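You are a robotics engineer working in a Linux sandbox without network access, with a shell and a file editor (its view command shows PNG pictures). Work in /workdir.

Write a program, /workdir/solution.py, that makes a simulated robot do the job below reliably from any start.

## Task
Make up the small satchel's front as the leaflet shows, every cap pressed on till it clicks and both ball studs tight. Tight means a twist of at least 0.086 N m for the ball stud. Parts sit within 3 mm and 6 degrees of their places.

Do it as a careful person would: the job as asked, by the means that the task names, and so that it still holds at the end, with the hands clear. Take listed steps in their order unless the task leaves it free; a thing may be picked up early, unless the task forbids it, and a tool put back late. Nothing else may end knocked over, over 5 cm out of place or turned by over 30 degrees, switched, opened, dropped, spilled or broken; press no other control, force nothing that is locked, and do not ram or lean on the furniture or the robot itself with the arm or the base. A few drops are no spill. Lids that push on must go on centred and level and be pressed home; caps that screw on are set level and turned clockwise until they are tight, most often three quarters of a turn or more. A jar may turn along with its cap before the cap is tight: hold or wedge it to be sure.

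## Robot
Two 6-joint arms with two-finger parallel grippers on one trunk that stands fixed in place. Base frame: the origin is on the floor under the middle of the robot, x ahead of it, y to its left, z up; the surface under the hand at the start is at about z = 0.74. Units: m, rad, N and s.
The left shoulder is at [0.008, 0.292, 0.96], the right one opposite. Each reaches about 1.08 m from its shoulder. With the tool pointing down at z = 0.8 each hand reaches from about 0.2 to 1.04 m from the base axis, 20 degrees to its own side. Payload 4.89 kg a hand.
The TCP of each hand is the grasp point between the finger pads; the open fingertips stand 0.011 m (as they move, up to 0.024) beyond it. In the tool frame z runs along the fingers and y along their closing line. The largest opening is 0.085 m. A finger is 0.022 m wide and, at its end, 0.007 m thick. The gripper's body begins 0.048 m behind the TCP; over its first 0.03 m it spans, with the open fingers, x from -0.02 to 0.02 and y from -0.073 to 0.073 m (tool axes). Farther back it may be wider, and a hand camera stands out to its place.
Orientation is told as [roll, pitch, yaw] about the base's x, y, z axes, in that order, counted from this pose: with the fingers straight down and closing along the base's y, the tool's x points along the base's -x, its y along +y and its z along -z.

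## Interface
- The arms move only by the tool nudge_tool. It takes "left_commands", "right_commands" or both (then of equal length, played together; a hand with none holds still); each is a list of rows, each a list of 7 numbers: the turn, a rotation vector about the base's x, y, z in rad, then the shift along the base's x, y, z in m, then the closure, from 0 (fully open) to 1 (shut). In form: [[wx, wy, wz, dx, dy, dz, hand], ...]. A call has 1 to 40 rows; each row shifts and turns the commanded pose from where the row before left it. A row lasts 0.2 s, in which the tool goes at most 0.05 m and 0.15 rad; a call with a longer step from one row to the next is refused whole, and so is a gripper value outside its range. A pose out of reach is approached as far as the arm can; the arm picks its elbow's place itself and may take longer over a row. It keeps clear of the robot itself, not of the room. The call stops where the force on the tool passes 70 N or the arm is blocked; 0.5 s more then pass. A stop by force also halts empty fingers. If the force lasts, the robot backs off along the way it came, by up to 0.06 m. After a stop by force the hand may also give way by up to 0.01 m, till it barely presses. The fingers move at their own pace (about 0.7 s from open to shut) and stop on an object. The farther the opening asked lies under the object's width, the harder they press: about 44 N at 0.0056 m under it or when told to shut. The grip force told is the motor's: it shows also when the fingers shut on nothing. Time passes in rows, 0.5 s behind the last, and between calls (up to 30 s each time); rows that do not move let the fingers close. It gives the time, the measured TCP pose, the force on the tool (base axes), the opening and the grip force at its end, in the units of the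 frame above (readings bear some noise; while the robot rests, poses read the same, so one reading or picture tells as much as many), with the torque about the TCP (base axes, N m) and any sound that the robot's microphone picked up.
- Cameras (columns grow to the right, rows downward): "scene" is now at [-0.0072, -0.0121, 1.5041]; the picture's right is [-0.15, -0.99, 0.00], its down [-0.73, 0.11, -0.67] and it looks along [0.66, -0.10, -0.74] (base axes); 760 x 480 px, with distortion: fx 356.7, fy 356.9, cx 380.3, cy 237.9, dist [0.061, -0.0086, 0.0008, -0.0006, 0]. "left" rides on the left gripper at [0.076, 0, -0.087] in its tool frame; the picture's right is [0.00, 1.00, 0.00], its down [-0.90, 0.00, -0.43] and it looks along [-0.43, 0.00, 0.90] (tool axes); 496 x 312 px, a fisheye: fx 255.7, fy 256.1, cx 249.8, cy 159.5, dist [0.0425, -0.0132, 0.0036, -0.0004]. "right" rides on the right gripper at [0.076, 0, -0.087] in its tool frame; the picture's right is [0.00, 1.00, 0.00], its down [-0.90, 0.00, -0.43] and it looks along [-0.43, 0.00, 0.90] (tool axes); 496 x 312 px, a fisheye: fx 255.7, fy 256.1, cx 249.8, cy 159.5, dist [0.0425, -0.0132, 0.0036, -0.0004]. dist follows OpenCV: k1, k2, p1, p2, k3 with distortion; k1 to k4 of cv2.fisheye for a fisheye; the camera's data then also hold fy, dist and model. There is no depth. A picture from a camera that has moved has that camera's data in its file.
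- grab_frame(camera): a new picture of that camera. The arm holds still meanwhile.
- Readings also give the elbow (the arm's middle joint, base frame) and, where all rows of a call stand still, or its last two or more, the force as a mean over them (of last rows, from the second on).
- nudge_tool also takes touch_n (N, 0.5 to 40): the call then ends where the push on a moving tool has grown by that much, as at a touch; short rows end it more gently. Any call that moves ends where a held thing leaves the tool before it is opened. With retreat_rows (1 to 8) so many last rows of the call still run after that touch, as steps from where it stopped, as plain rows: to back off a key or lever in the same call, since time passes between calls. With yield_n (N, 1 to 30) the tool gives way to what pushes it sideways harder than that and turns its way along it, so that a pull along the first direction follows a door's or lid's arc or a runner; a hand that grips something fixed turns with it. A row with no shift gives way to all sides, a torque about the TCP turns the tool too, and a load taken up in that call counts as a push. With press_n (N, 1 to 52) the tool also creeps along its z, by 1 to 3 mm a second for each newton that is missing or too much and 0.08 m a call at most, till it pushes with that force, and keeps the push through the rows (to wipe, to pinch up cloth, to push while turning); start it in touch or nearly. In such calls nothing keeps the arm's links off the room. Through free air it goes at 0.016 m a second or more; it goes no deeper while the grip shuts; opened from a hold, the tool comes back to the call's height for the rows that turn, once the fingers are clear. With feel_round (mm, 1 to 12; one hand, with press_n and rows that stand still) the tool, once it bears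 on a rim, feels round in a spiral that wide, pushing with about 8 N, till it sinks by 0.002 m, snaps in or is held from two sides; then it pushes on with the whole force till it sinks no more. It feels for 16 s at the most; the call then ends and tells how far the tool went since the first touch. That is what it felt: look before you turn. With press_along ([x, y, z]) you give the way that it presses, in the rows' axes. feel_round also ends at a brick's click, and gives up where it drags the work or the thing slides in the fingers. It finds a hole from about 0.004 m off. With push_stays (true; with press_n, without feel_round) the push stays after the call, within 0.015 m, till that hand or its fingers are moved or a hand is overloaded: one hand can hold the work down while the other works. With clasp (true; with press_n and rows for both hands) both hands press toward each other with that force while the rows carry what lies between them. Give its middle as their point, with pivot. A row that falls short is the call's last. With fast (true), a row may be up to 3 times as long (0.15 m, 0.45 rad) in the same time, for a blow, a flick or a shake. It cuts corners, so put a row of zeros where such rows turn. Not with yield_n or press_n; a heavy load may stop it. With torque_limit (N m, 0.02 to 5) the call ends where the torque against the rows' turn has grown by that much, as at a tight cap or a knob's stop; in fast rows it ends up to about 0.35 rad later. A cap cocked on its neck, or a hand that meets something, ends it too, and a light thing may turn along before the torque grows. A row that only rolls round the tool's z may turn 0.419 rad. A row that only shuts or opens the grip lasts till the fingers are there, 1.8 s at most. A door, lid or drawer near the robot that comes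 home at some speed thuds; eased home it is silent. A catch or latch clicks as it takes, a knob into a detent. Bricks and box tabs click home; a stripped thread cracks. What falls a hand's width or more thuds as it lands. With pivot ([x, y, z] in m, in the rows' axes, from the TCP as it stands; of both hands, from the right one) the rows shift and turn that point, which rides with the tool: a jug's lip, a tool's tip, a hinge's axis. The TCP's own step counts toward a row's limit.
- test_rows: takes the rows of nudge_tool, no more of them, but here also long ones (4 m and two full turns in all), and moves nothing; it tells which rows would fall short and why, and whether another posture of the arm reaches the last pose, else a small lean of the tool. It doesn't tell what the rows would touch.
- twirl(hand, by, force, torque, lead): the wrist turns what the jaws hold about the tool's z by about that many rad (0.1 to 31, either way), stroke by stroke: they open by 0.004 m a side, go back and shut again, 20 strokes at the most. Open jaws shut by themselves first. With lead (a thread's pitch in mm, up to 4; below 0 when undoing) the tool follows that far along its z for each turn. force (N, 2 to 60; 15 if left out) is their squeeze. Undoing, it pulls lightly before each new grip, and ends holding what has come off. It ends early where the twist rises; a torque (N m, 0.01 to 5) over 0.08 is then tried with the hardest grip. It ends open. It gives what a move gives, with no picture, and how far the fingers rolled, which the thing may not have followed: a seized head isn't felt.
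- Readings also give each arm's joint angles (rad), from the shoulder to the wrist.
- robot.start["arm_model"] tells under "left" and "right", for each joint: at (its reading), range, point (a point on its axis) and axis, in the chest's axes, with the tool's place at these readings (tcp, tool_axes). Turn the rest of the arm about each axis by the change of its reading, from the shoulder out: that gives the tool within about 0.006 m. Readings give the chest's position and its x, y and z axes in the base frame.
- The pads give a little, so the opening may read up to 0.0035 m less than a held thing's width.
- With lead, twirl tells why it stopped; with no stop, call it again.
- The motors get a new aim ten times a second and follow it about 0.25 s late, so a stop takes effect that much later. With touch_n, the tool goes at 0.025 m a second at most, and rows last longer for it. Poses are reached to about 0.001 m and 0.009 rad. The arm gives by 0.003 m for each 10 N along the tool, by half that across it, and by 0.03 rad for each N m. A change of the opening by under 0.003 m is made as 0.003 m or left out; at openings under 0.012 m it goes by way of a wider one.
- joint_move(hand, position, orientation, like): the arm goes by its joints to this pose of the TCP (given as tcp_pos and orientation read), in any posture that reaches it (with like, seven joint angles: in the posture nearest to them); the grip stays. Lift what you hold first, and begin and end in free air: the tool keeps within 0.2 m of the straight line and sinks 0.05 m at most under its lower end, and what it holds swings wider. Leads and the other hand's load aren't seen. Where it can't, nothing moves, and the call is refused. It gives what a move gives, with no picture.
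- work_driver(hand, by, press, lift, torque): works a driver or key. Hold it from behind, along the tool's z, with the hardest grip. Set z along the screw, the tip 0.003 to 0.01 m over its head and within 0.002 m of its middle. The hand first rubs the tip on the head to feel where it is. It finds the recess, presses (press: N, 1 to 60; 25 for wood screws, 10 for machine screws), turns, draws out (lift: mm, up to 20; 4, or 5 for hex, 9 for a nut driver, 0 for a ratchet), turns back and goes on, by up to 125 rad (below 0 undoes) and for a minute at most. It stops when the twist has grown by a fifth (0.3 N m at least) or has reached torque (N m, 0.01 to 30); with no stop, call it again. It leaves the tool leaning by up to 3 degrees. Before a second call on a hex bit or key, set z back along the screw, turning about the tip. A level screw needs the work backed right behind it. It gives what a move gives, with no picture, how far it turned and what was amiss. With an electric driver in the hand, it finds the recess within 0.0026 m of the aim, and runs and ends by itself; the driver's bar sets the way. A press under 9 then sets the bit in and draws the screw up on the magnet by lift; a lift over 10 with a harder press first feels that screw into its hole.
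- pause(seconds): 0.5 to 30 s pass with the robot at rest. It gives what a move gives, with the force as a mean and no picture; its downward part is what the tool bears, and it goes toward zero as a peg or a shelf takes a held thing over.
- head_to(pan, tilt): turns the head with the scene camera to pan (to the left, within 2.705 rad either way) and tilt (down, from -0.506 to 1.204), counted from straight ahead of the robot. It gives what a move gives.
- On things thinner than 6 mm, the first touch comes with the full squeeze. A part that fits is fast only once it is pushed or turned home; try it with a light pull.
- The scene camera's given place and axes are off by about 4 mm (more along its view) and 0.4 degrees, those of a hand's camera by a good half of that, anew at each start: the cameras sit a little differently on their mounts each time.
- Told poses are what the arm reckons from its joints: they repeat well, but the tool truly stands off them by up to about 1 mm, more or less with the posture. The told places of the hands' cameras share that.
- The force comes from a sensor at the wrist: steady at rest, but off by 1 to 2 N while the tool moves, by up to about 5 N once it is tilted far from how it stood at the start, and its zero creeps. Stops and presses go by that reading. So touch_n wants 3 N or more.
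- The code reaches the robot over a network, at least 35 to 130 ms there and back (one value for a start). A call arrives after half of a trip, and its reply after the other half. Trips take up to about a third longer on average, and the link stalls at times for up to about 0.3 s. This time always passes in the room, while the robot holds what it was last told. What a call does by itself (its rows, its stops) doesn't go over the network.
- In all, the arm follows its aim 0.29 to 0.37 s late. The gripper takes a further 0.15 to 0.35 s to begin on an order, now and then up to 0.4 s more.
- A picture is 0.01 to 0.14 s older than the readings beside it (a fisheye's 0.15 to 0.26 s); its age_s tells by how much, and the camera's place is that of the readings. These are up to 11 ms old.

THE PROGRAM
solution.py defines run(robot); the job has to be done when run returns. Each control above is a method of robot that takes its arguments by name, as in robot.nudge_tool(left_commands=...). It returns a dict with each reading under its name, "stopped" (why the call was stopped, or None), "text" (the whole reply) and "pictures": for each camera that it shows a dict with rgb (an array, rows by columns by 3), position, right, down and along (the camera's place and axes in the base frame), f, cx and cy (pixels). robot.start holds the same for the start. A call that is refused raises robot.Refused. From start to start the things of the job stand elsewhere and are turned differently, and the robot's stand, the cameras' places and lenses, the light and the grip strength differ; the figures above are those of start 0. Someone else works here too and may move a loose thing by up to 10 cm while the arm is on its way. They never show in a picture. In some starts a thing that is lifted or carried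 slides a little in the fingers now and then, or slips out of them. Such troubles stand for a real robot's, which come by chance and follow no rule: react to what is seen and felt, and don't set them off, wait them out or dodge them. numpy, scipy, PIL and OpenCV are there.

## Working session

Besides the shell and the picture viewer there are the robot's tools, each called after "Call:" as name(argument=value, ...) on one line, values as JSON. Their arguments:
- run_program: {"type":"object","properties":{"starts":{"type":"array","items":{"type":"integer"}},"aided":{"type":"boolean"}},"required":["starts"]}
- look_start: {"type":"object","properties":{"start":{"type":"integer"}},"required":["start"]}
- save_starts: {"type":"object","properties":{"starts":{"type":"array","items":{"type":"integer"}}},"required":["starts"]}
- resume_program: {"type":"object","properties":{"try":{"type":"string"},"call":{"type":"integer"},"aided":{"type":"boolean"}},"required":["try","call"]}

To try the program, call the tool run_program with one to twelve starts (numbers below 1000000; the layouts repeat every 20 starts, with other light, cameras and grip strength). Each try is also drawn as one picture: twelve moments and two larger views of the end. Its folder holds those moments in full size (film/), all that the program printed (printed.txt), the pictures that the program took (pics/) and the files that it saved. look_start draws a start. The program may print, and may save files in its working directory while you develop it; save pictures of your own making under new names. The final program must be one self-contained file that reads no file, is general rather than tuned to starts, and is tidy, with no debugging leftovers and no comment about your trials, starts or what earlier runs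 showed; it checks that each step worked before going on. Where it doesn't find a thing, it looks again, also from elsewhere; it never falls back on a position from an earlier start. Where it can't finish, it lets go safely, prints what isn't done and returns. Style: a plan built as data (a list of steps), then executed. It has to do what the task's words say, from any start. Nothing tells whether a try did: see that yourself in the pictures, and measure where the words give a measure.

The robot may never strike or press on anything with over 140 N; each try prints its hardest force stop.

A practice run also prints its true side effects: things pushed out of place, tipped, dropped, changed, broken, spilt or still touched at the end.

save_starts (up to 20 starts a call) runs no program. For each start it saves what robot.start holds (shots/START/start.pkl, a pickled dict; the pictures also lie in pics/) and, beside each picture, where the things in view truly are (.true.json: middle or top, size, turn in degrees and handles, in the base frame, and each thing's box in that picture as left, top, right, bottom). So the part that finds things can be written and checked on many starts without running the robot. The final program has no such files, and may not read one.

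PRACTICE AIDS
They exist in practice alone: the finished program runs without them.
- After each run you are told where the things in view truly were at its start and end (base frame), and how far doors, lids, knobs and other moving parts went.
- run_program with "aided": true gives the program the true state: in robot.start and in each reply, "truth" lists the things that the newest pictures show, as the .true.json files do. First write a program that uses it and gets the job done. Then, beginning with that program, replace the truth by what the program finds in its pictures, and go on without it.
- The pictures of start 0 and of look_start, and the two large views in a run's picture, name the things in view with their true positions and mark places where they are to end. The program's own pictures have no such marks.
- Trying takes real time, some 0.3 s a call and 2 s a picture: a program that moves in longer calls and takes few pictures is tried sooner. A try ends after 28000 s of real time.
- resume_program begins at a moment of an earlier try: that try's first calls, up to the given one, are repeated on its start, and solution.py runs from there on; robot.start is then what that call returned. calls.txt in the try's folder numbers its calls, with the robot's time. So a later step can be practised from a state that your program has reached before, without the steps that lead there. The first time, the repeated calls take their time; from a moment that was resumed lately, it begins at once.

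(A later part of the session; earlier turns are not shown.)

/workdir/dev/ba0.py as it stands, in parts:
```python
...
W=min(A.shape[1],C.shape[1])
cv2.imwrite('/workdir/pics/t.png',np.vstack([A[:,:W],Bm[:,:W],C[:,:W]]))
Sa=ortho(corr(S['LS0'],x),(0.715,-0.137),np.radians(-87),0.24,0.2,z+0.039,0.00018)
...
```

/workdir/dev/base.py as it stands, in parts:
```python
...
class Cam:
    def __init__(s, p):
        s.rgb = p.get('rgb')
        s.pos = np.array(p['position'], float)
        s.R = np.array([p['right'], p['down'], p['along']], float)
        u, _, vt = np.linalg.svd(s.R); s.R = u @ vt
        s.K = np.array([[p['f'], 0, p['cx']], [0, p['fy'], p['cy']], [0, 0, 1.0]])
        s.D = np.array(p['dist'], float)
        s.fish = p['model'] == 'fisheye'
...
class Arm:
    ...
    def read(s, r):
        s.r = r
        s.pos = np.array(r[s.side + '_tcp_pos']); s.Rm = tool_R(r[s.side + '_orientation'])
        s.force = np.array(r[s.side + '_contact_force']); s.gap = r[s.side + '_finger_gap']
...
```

View /workdir/pics/t2.png

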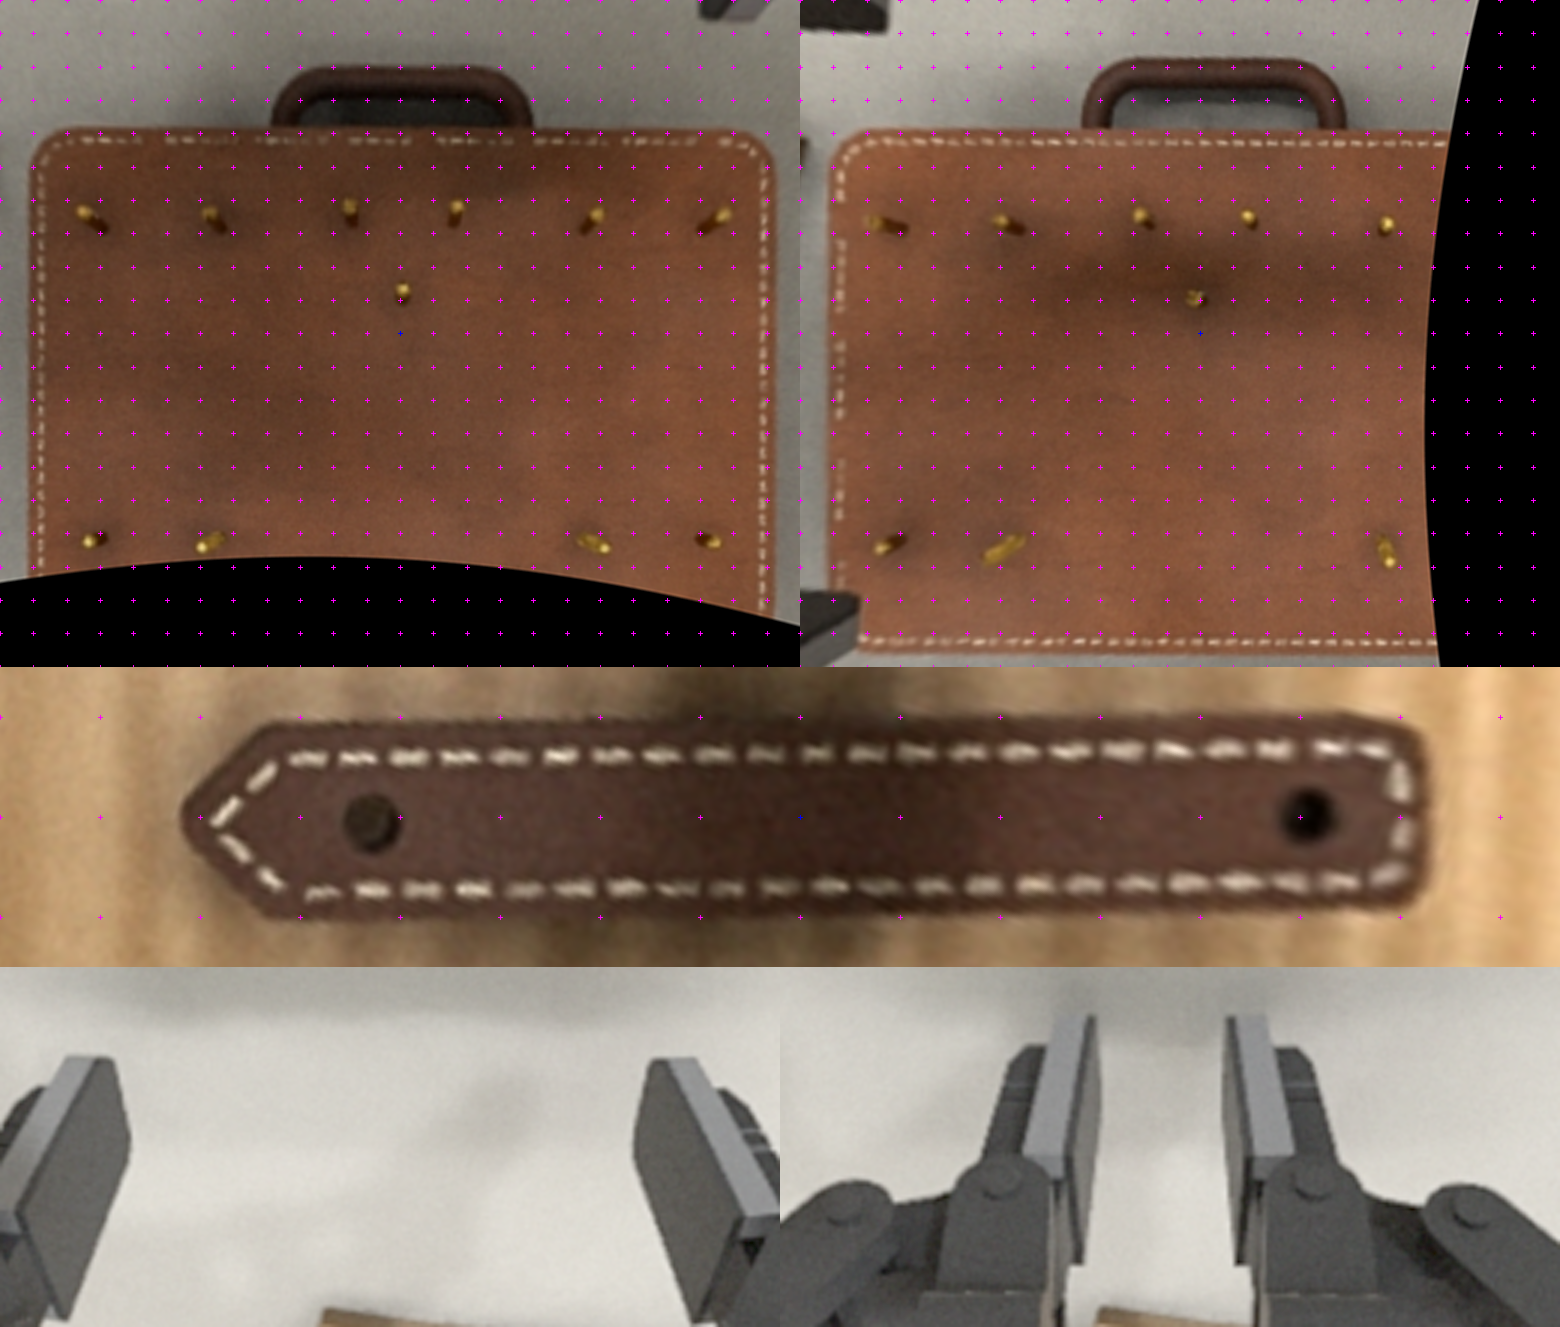

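```bash
cd /workdir && cat > dev/p1_geometry.py <<'EOF'
from dataclasses import dataclass, field

import cv2
import numpy as np
from scipy.spatial.transform import Rotation

MM = 1e-3
UP = np.array([0.0, 0.0, 1.0])


# ---------------------------------------------------------------- poses

def frame(position=(0, 0, 0), turn=(0, 0, 0)):
    """A 4 x 4 pose from a position and a rotation vector."""
    pose = np.eye(4)
    pose[:3, :3] = cv2.Rodrigues(np.array(turn, float))[0]
    pose[:3, 3] = position
    return pose


def level(position, yaw=0.0):
    return frame(position, (0, 0, yaw))


def inverse(pose):
    return np.linalg.inv(pose)


def carry(pose, points):
    return np.asarray(points, float) @ pose[:3, :3].T + pose[:3, 3]


def shifted(pose, by):
    return frame(by) @ pose


def lifted(pose, height):
    return shifted(pose, (0, 0, height))


def varied(pose, change):
    """The pose shifted by change[:3] and turned in place by change[3:], in the outer axes."""
    result = frame(turn=change[3:6]) @ pose
    result[:3, 3] = pose[:3, 3] + change[:3]
    return result


def difference(pose, start):
    """The change that takes start to pose; the counterpart of varied."""
    turn = Rotation.from_matrix(pose[:3, :3] @ start[:3, :3].T).as_rotvec()
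    return np.r_[pose[:3, 3] - start[:3, 3], turn]


def yaw_of(pose):
    return np.arctan2(pose[1, 0], pose[0, 0])


def tilt_of(pose):
    return np.arccos(np.clip(pose[2, 2], -1, 1))


def wrap(angle):
    return (angle + np.pi) % (2 * np.pi) - np.pi


def norm(vector):
    return float(np.linalg.norm(vector))


def unit(vectors):
    return vectors / (np.linalg.norm(vectors, axis=-1, keepdims=True) + 1e-12)
EOF
cat > dev/p2_shapes.py <<'EOF'


# ---------------------------------------------------------------- shapes (drawn in mm)

STEP, LIGHT_LINE, DARK_LINE = 0, 1, -1


def arc(x, y, radius, start, end):
    angles = np.radians(np.linspace(start, end, 2 + int(abs(end - start) / 12)))
    return np.c_[x + radius * np.cos(angles), y + radius * np.sin(angles)]


def mirrored(right_half):
    """A closed anticlockwise outline from its right half, given from the bottom up."""
    half = np.vstack(right_half).astype(float)
    return np.vstack([half, half[::-1] * (-1, 1), half[:1]])


def rounded(half_width, bottom, top, bottom_radius, top_radius):
    return mirrored([arc(half_width - bottom_radius, bottom + bottom_radius, bottom_radius, -90, 0),
                     arc(half_width - top_radius, top - top_radius, top_radius, 0, 90)])


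def along(line, spacing):
    """Evenly spaced points on a line of points, and the line's direction at each."""
    line = np.asarray(line, float)
    run = np.r_[0, np.cumsum(np.linalg.norm(np.diff(line, axis=0), axis=1))]
    count = max(2, int(round(run[-1] / spacing)))
    places = (np.arange(count) + 0.5) * run[-1] / count

    def at(offset):
        return np.stack([np.interp(places + offset, run, column) for column in line.T], -1)

    return at(0), unit(at(0.3 * spacing) - at(-0.3 * spacing))


def contour_of(lines):
    """Points (m), directions and kinds from (line in mm, height in mm, spacing, kind) entries."""
    pieces = []
    for line, height, spacing, kind in lines:
        line = np.asarray(line, float)
        if line.shape[1] == 2:
            line = np.c_[line, np.full(len(line), height)]
        points, directions = along(line, spacing)
        pieces.append((points * MM, directions, np.full(len(points), kind)))
    return [np.concatenate(column) for column in zip(*pieces)]


class Plate:
    """A flat part with its origin on its face; y points to the satchel's handle."""

    def __init__(self, name, colour, outline, holes=(), stitches=None, marks=(), thickness=4.0):
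        self.name, self.colour, self.outline, self.stitches = name, colour, outline, stitches
        self.holes, self.marks = np.reshape(holes, (-1, 2)), marks
        self.height = thickness * MM
        self.box = np.array([[*outline.min(0), -thickness], [*outline.max(0), 0]]) * MM
        spacing = np.clip(np.ptp(outline, axis=0).max() / 80, 0.9, 2.2)
        lines = [(outline, 0, spacing, STEP)]
        lines += [(arc(x, y, HOLE_RADIUS, 0, 360), 0, 1.0, STEP) for x, y in self.holes]
        lines += [(mark, 0, 1.5, DARK_LINE) for mark in marks]
        if stitches is not None:
            lines.append((stitches, 0, 0.6 * spacing, LIGHT_LINE))
        self.face = contour_of(lines)
        self.foot = contour_of([(outline, -thickness, spacing, STEP)])

    def contour(self, eye):
        """What a camera at eye (in the part's frame) sees of the edges."""
        points, directions, _ = self.foot
        facing = np.sum(np.cross(directions, UP) * unit(eye - points), axis=1) > 0.3
        if self.height > 10 * MM:
            facing[:] = False
        return [np.concatenate([top, low[facing]]) for top, low in zip(self.face, self.foot)]


class Turned:
    """A round part with its origin in the middle of its foot, made of convex (radius, height) profiles."""

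    def __init__(self, name, colour, profiles, bore=None):
        self.name, self.colour, self.bore = name, colour, bore
        ring = arc(0, 0, 1, 0, 360)[:-1]
        ring = unit(along(np.vstack([ring, ring[:1]]), 0.1)[0])
        self.bodies = [np.vstack([np.c_[radius * ring, np.full(len(ring), height)]
                                  for radius, height in profile]) * MM for profile in profiles]
        self.radius, self.height = np.vstack(profiles).max(0) * MM
        self.box = np.array([[-self.radius, -self.radius, 0], [self.radius, self.radius, self.height]])

    def contour(self, eye):
        """The silhouette from eye (in the part's frame), and the rims of a flat face."""
        sight = unit(UP * self.height / 2 - eye)
        axes = np.linalg.svd(sight[None])[2][1:]

        def flat(points):
            return ((points - eye) @ axes.T / ((points - eye) @ sight)[:, None] * 1e3).astype(np.float32)

        rims = [body[cv2.convexHull(flat(body), returnPoints=False)[:, 0]] for body in self.bodies]
        pieces = []
        for rim in rims:
            points, directions, kinds = contour_of([(np.vstack([rim, rim[:1]]) / MM, 0, 0.7, STEP)])
            free = np.ones(len(points), bool)
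            for other in rims:
                if other is not rim:
                    hull = flat(other)
                    free &= [cv2.pointPolygonTest(hull, (float(u), float(v)), True) < -3 for u, v in flat(points)]
            pieces.append((points[free], directions[free], kinds[free]))
        if self.bore:
            top = self.height / MM if eye[2] > 0 else 0.0
            near = np.degrees(np.arctan2(eye[1], eye[0]))
            pieces.append(contour_of([(arc(0, 0, self.bore, 0, 360), top, 0.6, STEP),
                                      (arc(0, 0, self.radius / MM, near - 55, near + 55), top, 0.7, STEP)]))
        return [np.concatenate(column) for column in zip(*pieces)]


def domed(radius, side, height):
    angles = np.radians(np.linspace(0, 80, 7))
    return [(radius, 0), *zip(radius * np.cos(angles), side + (height - side) * np.sin(angles) / np.sin(angles[-1]))]


HOLE_RADIUS = 2.75
SATCHEL = Plate('satchel', (140, 82, 54), rounded(111, -78, 78, 12, 12),
                stitches=rounded(107.5, -74.5, 74.5, 8.5, 8.5), thickness=40.0)
FLAP = Plate('flap panel', (62, 108, 98), rounded(105, -28, 28, 20, 4),
             [(-89, 7), (-54, 7), (-15, 9), (0, -14), (15, 9), (54, 7), (89, 7)],
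             rounded(102.2, -25.2, 25.2, 17.2, 1.2))
POCKET = Plate('pocket panel', (228, 184, 122), rounded(102, -27, 27, 14, 3),
               [(-89, -3), (-54, -3), (54, -3), (89, -3)], rounded(99.2, -24.2, 24.2, 11.2, 0.5))
BADGE = Plate('cat badge', (215, 190, 135),
              mirrored([arc(12, -9.5, 15, -90, 0), (27, 11.5), (24, 24.5), (9, 11.5)]),
              [(-15, 5.5), (0, -17.5), (15, 5.5)],
              marks=[[(side * 11.5, low), (side * 22.5, high)]
                     for side in (-1, 1) for low, high in ((-13, -7.7), (-16.3, -13.5))])
STRAP = Plate('closing strap', (88, 56, 50),
              mirrored([(0, -61.5), (9.5, -52.5), arc(6.5, 58.5, 3, 0, 90)]), [(0, -43), (0, 51)],
              mirrored([(0, -57.7), (6.7, -51.3), (6.7, 58.7)]))
TAB = Plate('ring tab', (150, 52, 54), rounded(10, -14, 21, 10, 0.3), [(0, 0)])
RIVET_CAP = Turned('rivet cap', (200, 155, 50), [domed(7, 4, 7)])
EYE_CAP = Turned('eye cap', (50, 110, 195), [domed(6, 4, 7)])
NOSE_CAP = Turned('nose cap', (215, 115, 140), [domed(6, 4, 7)])
CONCHO = Turned('silver concho', (175, 175, 170), [[(11, 0), (11, 4)]], bore=2.75)
STUD = Turned('ball stud', (200, 155, 50), [[(7.5, 0), (7.5, 8), (5, 10.5)], arc(0, 17.5, 8.5, -70, 80)])

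FINGER_REACH = ([0.0, 12.3, 21.3, 29.3, 42.4, 55.3, 68.4, 85.1], [24.5, 24.6, 24.5, 24.1, 22.7, 20.5, 17.1, 11.3])


def finger_reach(gap):
    """How far the fingertips stand beyond the TCP at this opening."""
    return float(np.interp(gap / MM, *FINGER_REACH)) * MM


class Pads:
    """The finger pads' outlines in the tool frame."""

    def __init__(self, gap):
        inner, tip = gap / 2 / MM, finger_reach(gap) / MM
        lines = [line for side in (-1, 1) for line in (
            [(11, side * (inner + 0.5), tip), (11, side * (inner + 6), tip)],
            [(8, side * inner, tip), (-9, side * inner, tip)],
            [(-11, side * inner, tip - 2), (-11, side * inner, tip - 25)])]
        self.edges = contour_of([(line, 0, 0.6, STEP) for line in lines])

    def contour(self, eye):
        return self.edges


def hand_boxes(gap):
    """Boxes in the tool frame that hold the fingers and the gripper's body."""
    inner, tip = gap / 2 - MM, finger_reach(gap)
    boxes = [[(-0.022, -0.075, -0.12), (0.022, 0.075, -0.046)]]
    for side in (-1, 1):
        for half, y0, y1, z0, z1 in ((0.012, inner, inner + 0.010, tip - 0.040, tip + MM),
                                     (0.012, inner, inner + 0.017, tip - 0.040, tip - 0.004),
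                                     (0.020, inner, inner + 0.040, -0.050, tip - 0.032)):
            ys = sorted((side * y0, side * y1))
            boxes.append([(-half, ys[0], z0), (half, ys[1], z1)])
    return np.array(boxes)
EOF
cat > dev/p3_vision.py <<'EOF'


# ---------------------------------------------------------------- pictures

class Picture:
    """A picture with its lens; pose is the camera's, and screens are (pose, box) pairs that hide things."""

    def __init__(self, data, gains=1.0):
        self.rgb = np.clip(data['rgb'].astype(np.float32) * np.float32(gains) / 255, 0, 1)
        self.lab = cv2.cvtColor(cv2.GaussianBlur(self.rgb, (0, 0), 0.6), cv2.COLOR_RGB2Lab)
        self.focal, self.centre = np.array([data['f'], data['fy']]), np.array([data['cx'], data['cy']])
        self.bend, self.fisheye = np.array(data['dist'], float), data['model'] == 'fisheye'
        self.pose = frame(data['position'])
        axes = np.array([data['right'], data['down'], data['along']]).T
        self.pose[:3, :3] = Rotation.from_matrix(axes).as_matrix()
        self.screens = []

    def pixels(self, points):
        """Where points in the camera's frame fall in the picture."""
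        x, y, z = np.moveaxis(points, -1, 0)
        k = self.bend
        if self.fisheye:
            radius = np.hypot(x, y) + 1e-12
            angle = np.arctan2(radius, z)
            scale = angle * np.polyval([*k[::-1], 1], np.minimum(angle, 1.4) ** 2) / radius
            u, v = x * scale, y * scale
        else:
            x, y = x / np.maximum(z, 1e-3), y / np.maximum(z, 1e-3)
            square = x * x + y * y
            scale = np.polyval([k[4], k[1], k[0], 1], np.minimum(square, 3))
            u = x * scale + 2 * k[2] * x * y + k[3] * (square + 2 * x * x)
            v = y * scale + 2 * k[3] * x * y + k[2] * (square + 2 * y * y)
        return np.stack([u, v], -1) * self.focal + self.centre

    def project(self, points):
        return self.pixels(carry(inverse(self.pose), points))

    def shows(self, points, margin=3):
        """Which points in the base frame lie in the picture and behind no screen."""
        pixels = self.project(points)
        seen = np.all((pixels > margin) & (pixels < np.array(self.rgb.shape[1::-1]) - 1 - margin), axis=-1)
        for pose, (low, high) in self.screens:
            back = inverse(pose)
            eye = carry(back, self.pose[:3, 3])
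            way = carry(back, points) - eye + 1e-12
            first, second = (low - eye) / way, (high - eye) / way
            enter, leave = np.minimum(first, second).max(-1), np.maximum(first, second).min(-1)
            seen &= (enter > leave) | (enter > 1) | (leave < 0)
        return seen


def sample(image, pixels):
    pixels = pixels.astype(np.float32)
    return cv2.remap(image, pixels[..., 0], pixels[..., 1], cv2.INTER_CUBIC, borderMode=cv2.BORDER_REPLICATE)


# ---------------------------------------------------------------- fitting a shape's edges

def edge_offsets(picture, pixels, normals, kinds, reach):
    """For each pixel, the offset along its normal to the best edge of its kind, and that edge's worth."""
    steps = np.arange(-int(2 * reach) - 5, int(2 * reach) + 6) / 2
    across = pixels[:, None] + normals[:, None] * steps[:, None]
    sideways = normals[:, None, ::-1] * (0.7, -0.7)
    profile = sum(sample(picture.lab, across + k * sideways) for k in (-1, 0, 1)) / 3
    step = np.linalg.norm(profile[:, 6:-2] - profile[:, 2:-6], axis=-1)
    light = profile[..., 0] * kinds[:, None]
    before, after = light[:, 4:-4] - light[:, :-8], light[:, 4:-4] - light[:, 8:]
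    is_step = (kinds == STEP)[:, None]
    response = np.where(is_step, step, (before + after) / 2)
    strength = np.maximum(np.where(is_step, step / 2, np.minimum(before, after)), 0)[:, 1:-1]
    left, middle, right = response[:, :-2], response[:, 1:-1], response[:, 2:]
    places = steps[5:-5] + 0.25 * np.clip((right - left) / (2 * middle - left - right + 1e-6), -1, 1)
    worth = np.where((middle >= left) & (middle > right), strength ** 2 / (strength ** 2 + 9), 0)
    best = np.argmax(worth * np.exp(-0.5 * (places / reach) ** 2), axis=1)
    rows = np.arange(len(best))
    return places[rows, best], worth[rows, best]


def match_edges(picture, shape, in_camera, reach):
    """The shape's visible edge points, with the edge that each one finds in the picture."""
    points, directions, kinds = shape.contour(inverse(in_camera)[:3, 3])
    if not isinstance(shape, Pads):
        seen = picture.shows(carry(picture.pose @ in_camera, points))
        points, directions, kinds = points[seen], directions[seen], kinds[seen]
    if len(points) == 0:
        return points, np.zeros((0, 2)), np.zeros((0, 2)), np.zeros(0), np.zeros(0)
    pixels = picture.pixels(carry(in_camera, points))
    normals = unit(picture.pixels(carry(in_camera, points + 1e-4 * directions)) - pixels)[:, ::-1] * (1, -1)
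    offsets, worth = edge_offsets(picture, pixels, normals, kinds, reach)
    return points, normals, pixels + normals * offsets[:, None], offsets, worth


def align(sights, spread, reaches):
    """Finds the changes that lay each (picture, shape, changes -> pose in camera) on its edges.

    spread is how large each change is likely to be. Gives the changes, their remaining spread,
    and the share of each sight's edges that the picture bears out.
    """
    spread = np.maximum(spread, 1e-7)
    changes, steps = np.zeros(len(spread)), np.eye(len(spread)) * 1e-5
    for reach in reaches:
        matches = [match_edges(picture, shape, place(changes), reach) for picture, shape, place in sights]
        worth = np.concatenate([match[4] for match in matches])

        def misses(at):
            return np.concatenate([np.sum((picture.pixels(carry(place(at), points)) - found) * normals, axis=1)
                                   for (picture, _, place), (points, normals, found, _, _) in zip(sights, matches)])

        miss = misses(changes)
        slopes = np.stack([misses(changes + step) - miss for step in steps], -1) / 1e-5
        move = np.zeros(len(spread))
        for _ in range(4):
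            weights = 2 * worth / (1 + ((miss + slopes @ move) / (0.3 * reach)) ** 2) ** 2
            stiffness = slopes.T @ (slopes * weights[:, None]) + np.diag(spread ** -2)
            move = -np.linalg.solve(stiffness, slopes.T @ (weights * miss) + changes / spread ** 2)
        changes = changes + move
    shares = []
    for picture, shape, place in sights:
        offsets, worth = match_edges(picture, shape, place(changes), 1.5)[3:]
        shares.append(np.sum(worth * np.exp(-(offsets / 0.8) ** 2)) / max(len(worth), 20))
    return changes, np.sqrt(np.diag(np.linalg.inv(stiffness))), shares


@dataclass
class Fit:
    pose: np.ndarray
    share: float
    doubt: np.ndarray = field(default_factory=lambda: np.zeros(6))


def fit(shape, pose, pictures, spread, reaches=(5, 3.5, 2.5, 1.5, 1.5)):
    """Refines a pose in the base frame; spread is in mm and mrad."""
    sights = [(picture, shape, lambda change, back=inverse(picture.pose): back @ varied(pose, change))
              for picture in pictures]
    change, doubt, shares = align(sights, np.array(spread) * MM, reaches)
    return Fit(varied(pose, change), float(np.mean(shares)), doubt)
EOF
cat > dev/lib.py <<'EOF'
import pickle, glob, os, sys, json, time
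for _f in sorted(glob.glob('/workdir/dev/p[0-9]_*.py')):
    exec(compile(open(_f).read(), _f, 'exec'))
np.set_printoptions(precision=2, suppress=True, linewidth=200)
def overlay(pic, items, scale=3, box=None):
    im = cv2.resize((pic.rgb[:, :, ::-1] * 255).astype(np.uint8), None, fx=scale, fy=scale, interpolation=cv2.INTER_CUBIC)
    allp = []
    for shape, T in items:
        pts, n, found, off, w = match_edges(pic, shape, inverse(pic.pose) @ T, 1.5)
        for (u, v), o, ww in zip(pic.project(carry(T, pts)), off, w):
            c = (0, 255, 0) if ww > 0.4 and abs(o) < 0.7 else (255, 0, 255)
            cv2.circle(im, (int(round((u + .5) * scale - .5)), int(round((v + .5) * scale - .5))), 0 if scale < 5 else 1, c, -1)
            allp.append((u, v))
    if box is not None:
        cu, cv_ = (np.mean(allp, 0) if len(box) == 2 else box[2:]) if (allp or len(box) > 2) else (248, 156)
        im = cv2.getRectSubPix(im, (box[0] * scale, box[1] * scale), (float(int(cu * scale)) + .5, float(int(cv_ * scale)) + .5))
    return im
def grid(ims, cols):
    h = max(i.shape[0] for i in ims); w = max(i.shape[1] for i in ims)
    ims = [cv2.copyMakeBorder(i, 0, h - i.shape[0], 0, w - i.shape[1], cv2.BORDER_CONSTANT) for i in ims]
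    while len(ims) % cols: ims.append(np.zeros_like(ims[0]))
    return np.vstack([np.hstack(ims[i:i + cols]) for i in range(0, len(ims), cols)])
EOF
cat > dev/cal1.py <<'EOF'
exec(open('/workdir/dev/lib.py').read())
S=pickle.load(open('/workdir/runs/005_start0/shots.pkl','rb'))
a=np.radians(25.51)
NOM=np.eye(4); NOM[:3,:3]=np.array([[0,1,0],[-np.cos(a),0,-np.sin(a)],[-np.sin(a),0,np.cos(a)]]).T; NOM[:3,3]=[0.0757,0,-0.087]
def load(p,mount=NOM,gap=0.0851):
    pic=Picture(p); pic.tool=pic.pose@inverse(NOM); pic.pose=pic.tool@mount
    pic.screens=[(pic.tool,b) for b in hand_boxes(gap)]
    return pic
sat0=level((0.715,-0.137,0.78),np.radians(-87.3))@frame((0,-0.017,0))
mounts={}
for side,keys in (('L',[f'LS{k}' for k in range(6)]),('R',[f'RS{k}' for k in range(6)])):
  for usepads in (0,1):
    pics=[load(S[k]) for k in keys]
    sights=[(p,SATCHEL,lambda x,p=p: inverse(p.tool@varied(NOM,x[:6]))@varied(sat0,x[6:])) for p in pics]
    if usepads: sights+=[(p,Pads(0.0851),lambda x: inverse(varied(NOM,x[:6]))) for p in pics[:2]]
    t=time.time()
    x,d,sh=align(sights,np.array([3,3,3,6,6,6,5,5,3,0,0,30])*MM,(9,6,4,2.5,1.5,1.5))
    print(side,x*1e3,'\n  ',d*1e3,np.array(sh),time.time()-t)
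    mounts[side,usepads]=varied(NOM,x[:6]); sat=varied(sat0,x[6:])
    for k in keys:
        f=fit(SATCHEL,sat,[load(S[k],mounts[side,usepads])],[3,3,3,10,10,30])
        print('   ',k,difference(f.pose,sat)*1e3,f.doubt*1e3,round(f.share,2))
p=load(S['LS0'],mounts['L',1])
pickle.dump(mounts,open('/workdir/dev/mounts.pkl','wb'))
EOF
python3 dev/cal1.py
```

```text
L [ 1.36  1.77  0.95  0.73 -5.05 -0.62 -0.42 -0.46  1.19 -0.   -0.   -4.58] 
   [0.17 0.3  2.11 0.93 0.72 5.81 0.03 0.11 2.11 0.   0.   5.82] [0.73 0.74 0.72 0.72 0.75 0.73] 0.36434173583984375
    LS0 [-0.07  0.07  0.04 -0.62 -0.66 -0.02] [0.11 0.2  0.08 3.05 2.15 1.23] 0.73
    LS1 [ 0.07 -0.04  0.15 -0.65 -0.21 -0.35] [0.12 0.18 0.1  2.46 2.84 0.94] 0.76
    LS2 [-0.05 -0.1  -0.28  1.33  1.4  -0.51] [0.11 0.21 0.11 1.99 3.44 0.8 ] 0.74
    LS3 [-0.11  0.21  0.13 -1.9   0.02 -0.75] [0.11 0.2  0.08 3.06 2.18 1.26] 0.73
    LS4 [-0.21 -0.22 -0.1   0.74 -3.01  1.73] [0.1  0.18 0.1  2.54 2.64 0.89] 0.76
    LS5 [ 0.01 -0.09 -0.16 -0.87  1.05 -0.05] [0.11 0.22 0.12 2.01 3.33 0.83] 0.73
L [ 0.46  1.44  1.44 -0.52 -1.46 -1.93 -0.37 -0.46  0.6  -0.    0.   -3.45] 
   [0.1  0.23 0.1  0.77 0.44 1.68 0.02 0.04 0.1  0.   0.   1.58] [0.72 0.73 0.7  0.72 0.74 0.72 0.78 0.79] 0.37747979164123535
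    LS0 [0.08 0.01 0.08 0.41 2.63 0.11] [0.11 0.2  0.08 3.05 2.15 1.23] 0.73
    LS1 [ 0.18  0.06  0.18 -2.32  2.63 -0.21] [0.12 0.18 0.1  2.47 2.84 0.93] 0.76
    LS2 [-0.07  0.07 -0.27 -2.03  2.29 -0.39] [0.11 0.21 0.11 2.   3.44 0.8 ] 0.74
    LS3 [ 0.04  0.15  0.17 -0.9   3.32 -0.62] [0.11 0.2  0.08 3.05 2.17 1.25] 0.73
    LS4 [-0.14 -0.41 -0.11  3.71 -1.52  1.85] [0.1  0.18 0.1  2.53 2.64 0.89] 0.76
    LS5 [-0.09 -0.31 -0.21  2.45 -0.21  0.14] [0.11 0.22 0.12 2.01 3.31 0.83] 0.73
R [-2.02  1.69  2.19 -2.36  0.49 -0.32  0.78  0.22  2.04 -0.    0.   -0.16] 
   [0.17 0.28 2.11 0.93 0.74 5.84 0.03 0.11 2.11 0.   0.   5.85] [0.75 0.73 0.74 0.76 0.74 0.76] 0.33995938301086426
    RS0 [-0.01 -0.01  0.24  0.12  0.59  0.  ] [0.11 0.21 0.08 3.14 2.21 1.27] 0.76
    RS1 [ 0.07 -0.22 -0.4   1.93  2.2   0.32] [0.11 0.18 0.1  2.45 2.73 0.91] 0.78
    RS2 [ 0.06 -0.    0.04  2.13  1.15 -0.57] [0.1  0.2  0.11 2.11 3.22 0.85] 0.75
    RS3 [-0.01  0.02  0.14  0.71  0.36 -0.29] [0.1  0.2  0.08 3.08 2.17 1.24] 0.77
    RS4 [-0.29 -0.4  -0.23  4.15 -2.93  1.68] [0.1  0.19 0.1  2.59 2.59 0.91] 0.78
    RS5 [ 0.08 -0.27 -0.12 -0.49  2.25  0.18] [0.1  0.21 0.12 2.04 3.13 0.85] 0.76
R [-2.54  1.45  2.59 -3.57  2.61  0.86  0.81  0.27  1.58  0.    0.   -1.5 ] 
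   [0.09 0.22 0.09 0.74 0.42 1.6  0.02 0.04 0.09 0.   0.   1.5 ] [0.74 0.74 0.74 0.75 0.74 0.77 0.81 0.81] 0.3903014659881592
    RS0 [ 0.07 -0.06  0.26  1.06  2.47  0.05] [0.11 0.21 0.08 3.15 2.22 1.27] 0.76
    RS1 [ 0.15 -0.19 -0.38  1.29  4.13  0.44] [0.11 0.18 0.1  2.45 2.74 0.91] 0.78
    RS2 [ 0.07  0.09  0.05  0.19  2.15 -0.49] [0.1  0.2  0.11 2.12 3.16 0.85] 0.75
    RS3 [ 0.08 -0.04  0.16  1.69  2.28 -0.19] [0.1  0.2  0.08 3.08 2.17 1.24] 0.77
    RS4 [-0.26 -0.52 -0.24  6.11 -2.36  1.77] [0.1  0.19 0.1  2.59 2.59 0.91] 0.78
    RS5 [ 0.01 -0.4  -0.16  1.41  1.32  0.33] [0.1  0.21 0.12 2.04 3.13 0.85] 0.76
```

```bash
cd /workdir && cat > dev/cal2.py <<'EOF'
exec(open('/workdir/dev/lib.py').read())
from scipy.optimize import least_squares
S=pickle.load(open('/workdir/runs/005_start0/shots.pkl','rb'))
a=np.radians(25.51)
NOM=np.eye(4); NOM[:3,:3]=np.array([[0,1,0],[-np.cos(a),0,-np.sin(a)],[-np.sin(a),0,np.cos(a)]]).T; NOM[:3,3]=[0.0757,0,-0.087]
def load(p,mount=NOM,gap=0.0851):
    pic=Picture(p); pic.tool=pic.pose@inverse(NOM); pic.pose=pic.tool@mount
    pic.screens=[(pic.tool,b) for b in hand_boxes(gap)]
    return pic
def report(shape,T,pics):
    rows=[]
    for p in pics:
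        C=inverse(p.pose)@T
        pts,n,found,off,w=match_edges(p,shape,C,1.5)
        P,D,K=shape.contour(inverse(C)[:3,3]); seen=p.shows(carry(T,P)); D=D[seen];K=K[seen]
        if not len(pts): continue
        out=np.cross(D,UP); g=np.sum((p.pixels(carry(C,pts+out*1e-4))-p.pixels(carry(C,pts)))*n,1)/0.1
        eye=inverse(C)[:3,3]; face=np.sum(out*unit(eye-pts),1)
        rows.append(np.c_[pts*1e3,out[:,:2],K,off/g,w,face])
    R=np.vstack(rows); R=R[R[:,7]>0.4]
    ishole=np.zeros(len(R),bool); s=''
    for h in shape.holes:
        m=(np.linalg.norm(R[:,:2]-h,axis=1)<3.5)&(R[:,5]==0); ishole|=m
        c=np.linalg.lstsq(np.c_[R[m,3:5],np.ones(m.sum())],R[m,6],rcond=None)[0]
        s+=f' {h+c[:2]} r{HOLE_RADIUS+c[2]:.2f}'
    print(shape.name,'holes',s)
    for nm,m0 in (('edge far',(R[:,5]==0)&(R[:,2]==0)&(R[:,8]<0)),('edge near',(R[:,5]==0)&(R[:,2]==0)&(R[:,8]>0.3)),('foot',R[:,2]<0),('stitch',R[:,5]==1),('mark',R[:,5]==-1)):
        o=[]
        for ang in range(0,360,45):
            m=m0&~ishole&(R[:,3:5]@[np.cos(np.radians(ang)),np.sin(np.radians(ang))]>(0.999 if ang%90==0 else 0.93))
            if m.sum()>3: o.append(f'{ang}:{np.median(R[m,6]):+.2f}({m.sum()})')
        if o: print('   ',nm,' '.join(o))
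if __name__=='__main__':
  y=np.radians(-104.4)
  objs=[(SATCHEL,level((0.715,-0.137,0.78),np.radians(-87.5))@frame((0,-0.017,0)),[f'LS{k}' for k in range(6)]),
      (FLAP,level((0.656,0.16,0.761),y),[f'LF{k}' for k in range(8)]+['LP1']),
      (POCKET,level((0.569,0.182,0.761),y),['LF1','LF2','LF5','LF6','LF7','LP0']),
      (BADGE,level((0.756,0.134,0.761),y),[f'LF{k}' for k in range(8)]+['LP2']),
      (TAB,level((0.739,0.058,0.761),y)@frame((0,-0.012,0)),['LF0','LF3','LF4','LP2','LP3'])]
  P={k:load(S[k]) for o in objs for k in o[2]}
  m0=varied(NOM,np.array([1.3,1.6,0.9,0.7,-5,-1])*MM)
  sights=[(P[k],sh,lambda x,p=P[k],T=T,i=i: inverse(p.tool@varied(m0,x[:6]))@varied(T,np.r_[x[6+4*i:9+4*i],0,0,x[9+4*i]])) for i,(sh,T,ks) in enumerate(objs) for k in ks]
  x,d,sh=align(sights,np.array([3,3,3,6,6,6]+[3,3,3,30]*len(objs))*MM,(4,3,2.5,1.5,1.5))
  mount=varied(m0,x[:6]); print(difference(mount,NOM)*1e3,d[:6]*1e3); print(x[6:].reshape(-1,4)*1e3)
  ims=[]
  for i,(sh,T,ks) in enumerate(objs):
    T=varied(T,np.r_[x[6+4*i:9+4*i],0,0,x[9+4*i]])
    pics=[load(S[k],mount) for k in ks]
    report(sh,T,pics)
    if i in(3,4): ims.append(overlay(pics[-1],[(sh,T)],6,(125,125)))
    if i==0: sat=T
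  p=load(S['LS0'],mount)
  for k in ['LS0','LS1','LS2','LS4','LF7','Lpark']:
    p=load(S[k],mount)
    pts,n,found,off,w=match_edges(p,Pads(0.0851),inverse(mount),2.5)
    ends=np.cumsum([0,9,28,38,9,28,38])
    print(k,[f'{np.median(off[a:b]):.2f}' for a,b in zip(ends,ends[1:])],len(off))
  im=overlay(p,[(Pads(0.0851),p.tool)],6,(250,80,248,230))
  cv2.imwrite('/workdir/pics/t.png',np.vstack([np.hstack(ims),im]))
  pickle.dump((mount,sat),open('/workdir/dev/mountL.pkl','wb'))
EOF
python3 dev/cal2.py
```

```text
[ 1.28  1.52  0.81  0.05 -5.19 -2.63] [0.05 0.06 0.07 0.28 0.26 0.39]
[[-0.36 -0.56  1.39  0.72]
 [ 0.63 -0.36 -0.37 -0.72]
 [ 0.56  0.16 -0.1  -0.08]
 [ 0.01 -0.07 -0.3  -1.97]
 [-0.22 -0.13 -0.29 -4.11]]
satchel holes 
    edge far 0:+0.29(255) 45:-0.58(20) 90:+0.22(514) 135:-0.60(20) 180:+0.22(236) 225:-0.62(4) 270:+0.16(243) 315:-0.53(4)
    stitch 0:-0.08(395) 45:-1.11(22) 90:-0.21(782) 135:-1.11(21) 180:-0.07(357) 225:-0.91(4) 270:-0.15(404) 315:-1.12(6)
flap panel holes  [-89.03   5.98] r2.42 [-53.95   6.05] r2.54 [-14.91   8.03] r2.61 [  0.1  -14.95] r2.57 [15.12  8.02] r2.62 [54.13  6.05] r2.55 [89.1   6.05] r2.40
    edge far 0:+0.16(105) 45:-0.15(7) 90:+0.13(605) 135:+0.05(7) 180:+0.08(89) 225:+0.41(49) 270:+0.03(415) 315:+0.52(25)
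    stitch 0:-0.08(165) 45:-0.60(6) 90:-0.14(1289) 135:-0.78(8) 180:-0.03(158) 225:+0.38(67) 270:-0.19(936) 315:+0.25(38)
pocket panel holes  [-88.75  -4.04] r2.23 [-53.81  -4.06] r2.22 [54.14 -4.09] r2.29 [89.07 -3.92] r2.24
    edge far 0:+0.11(62) 45:-0.14(4) 90:-0.02(90) 135:-0.13(4) 180:+0.09(50) 225:+0.42(8) 270:+0.10(174) 315:+0.40(15)
    edge near 90:+0.34(222)
    foot 90:+0.67(171)
    stitch 0:+0.15(56) 90:-0.25(218) 270:+0.07(165) 315:+1.05(13)
cat badge holes  [-15.01   5.43] r2.38 [  0.06 -17.59] r2.44 [15.04  5.46] r2.39
    edge far 0:+0.13(161) 45:+0.05(189) 90:+0.07(180) 135:+0.08(192) 180:+0.10(182) 225:-0.35(28) 315:-0.37(30)
    edge near 225:-0.36(19) 270:+0.24(136) 315:-0.19(27)
    foot 225:+0.02(19) 270:+0.44(135) 315:+0.03(24)
    mark 45:-0.15(70) 315:+0.15(68)
ring tab holes  [0.17 0.24] r2.58
    edge far 0:+0.03(140) 90:+0.07(110) 180:+0.11(28) 225:+0.27(4) 315:+0.13(26)
    edge near 180:+0.05(57) 225:+0.17(34) 315:+0.03(4)
    foot 180:-0.07(36) 225:+0.04(33) 315:+0.07(5)
LS0 ['-0.45', '-0.54', '-0.46', '-1.19', '0.92', '0.70'] 150
LS1 ['-0.60', '-0.59', '-0.48', '0.23', '0.91', '0.78'] 150
LS2 ['-0.47', '-0.57', '-0.48', '1.36', '0.87', '0.78'] 150
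LS4 ['-1.26', '-0.45', '-0.41', '-0.96', '0.87', '0.84'] 150
LF7 ['-0.62', '-0.60', '-0.44', '-0.94', '0.93', '0.78'] 150
Lpark ['-2.25', '-0.63', '-0.40', '0.96', '0.94', '0.84'] 150
```

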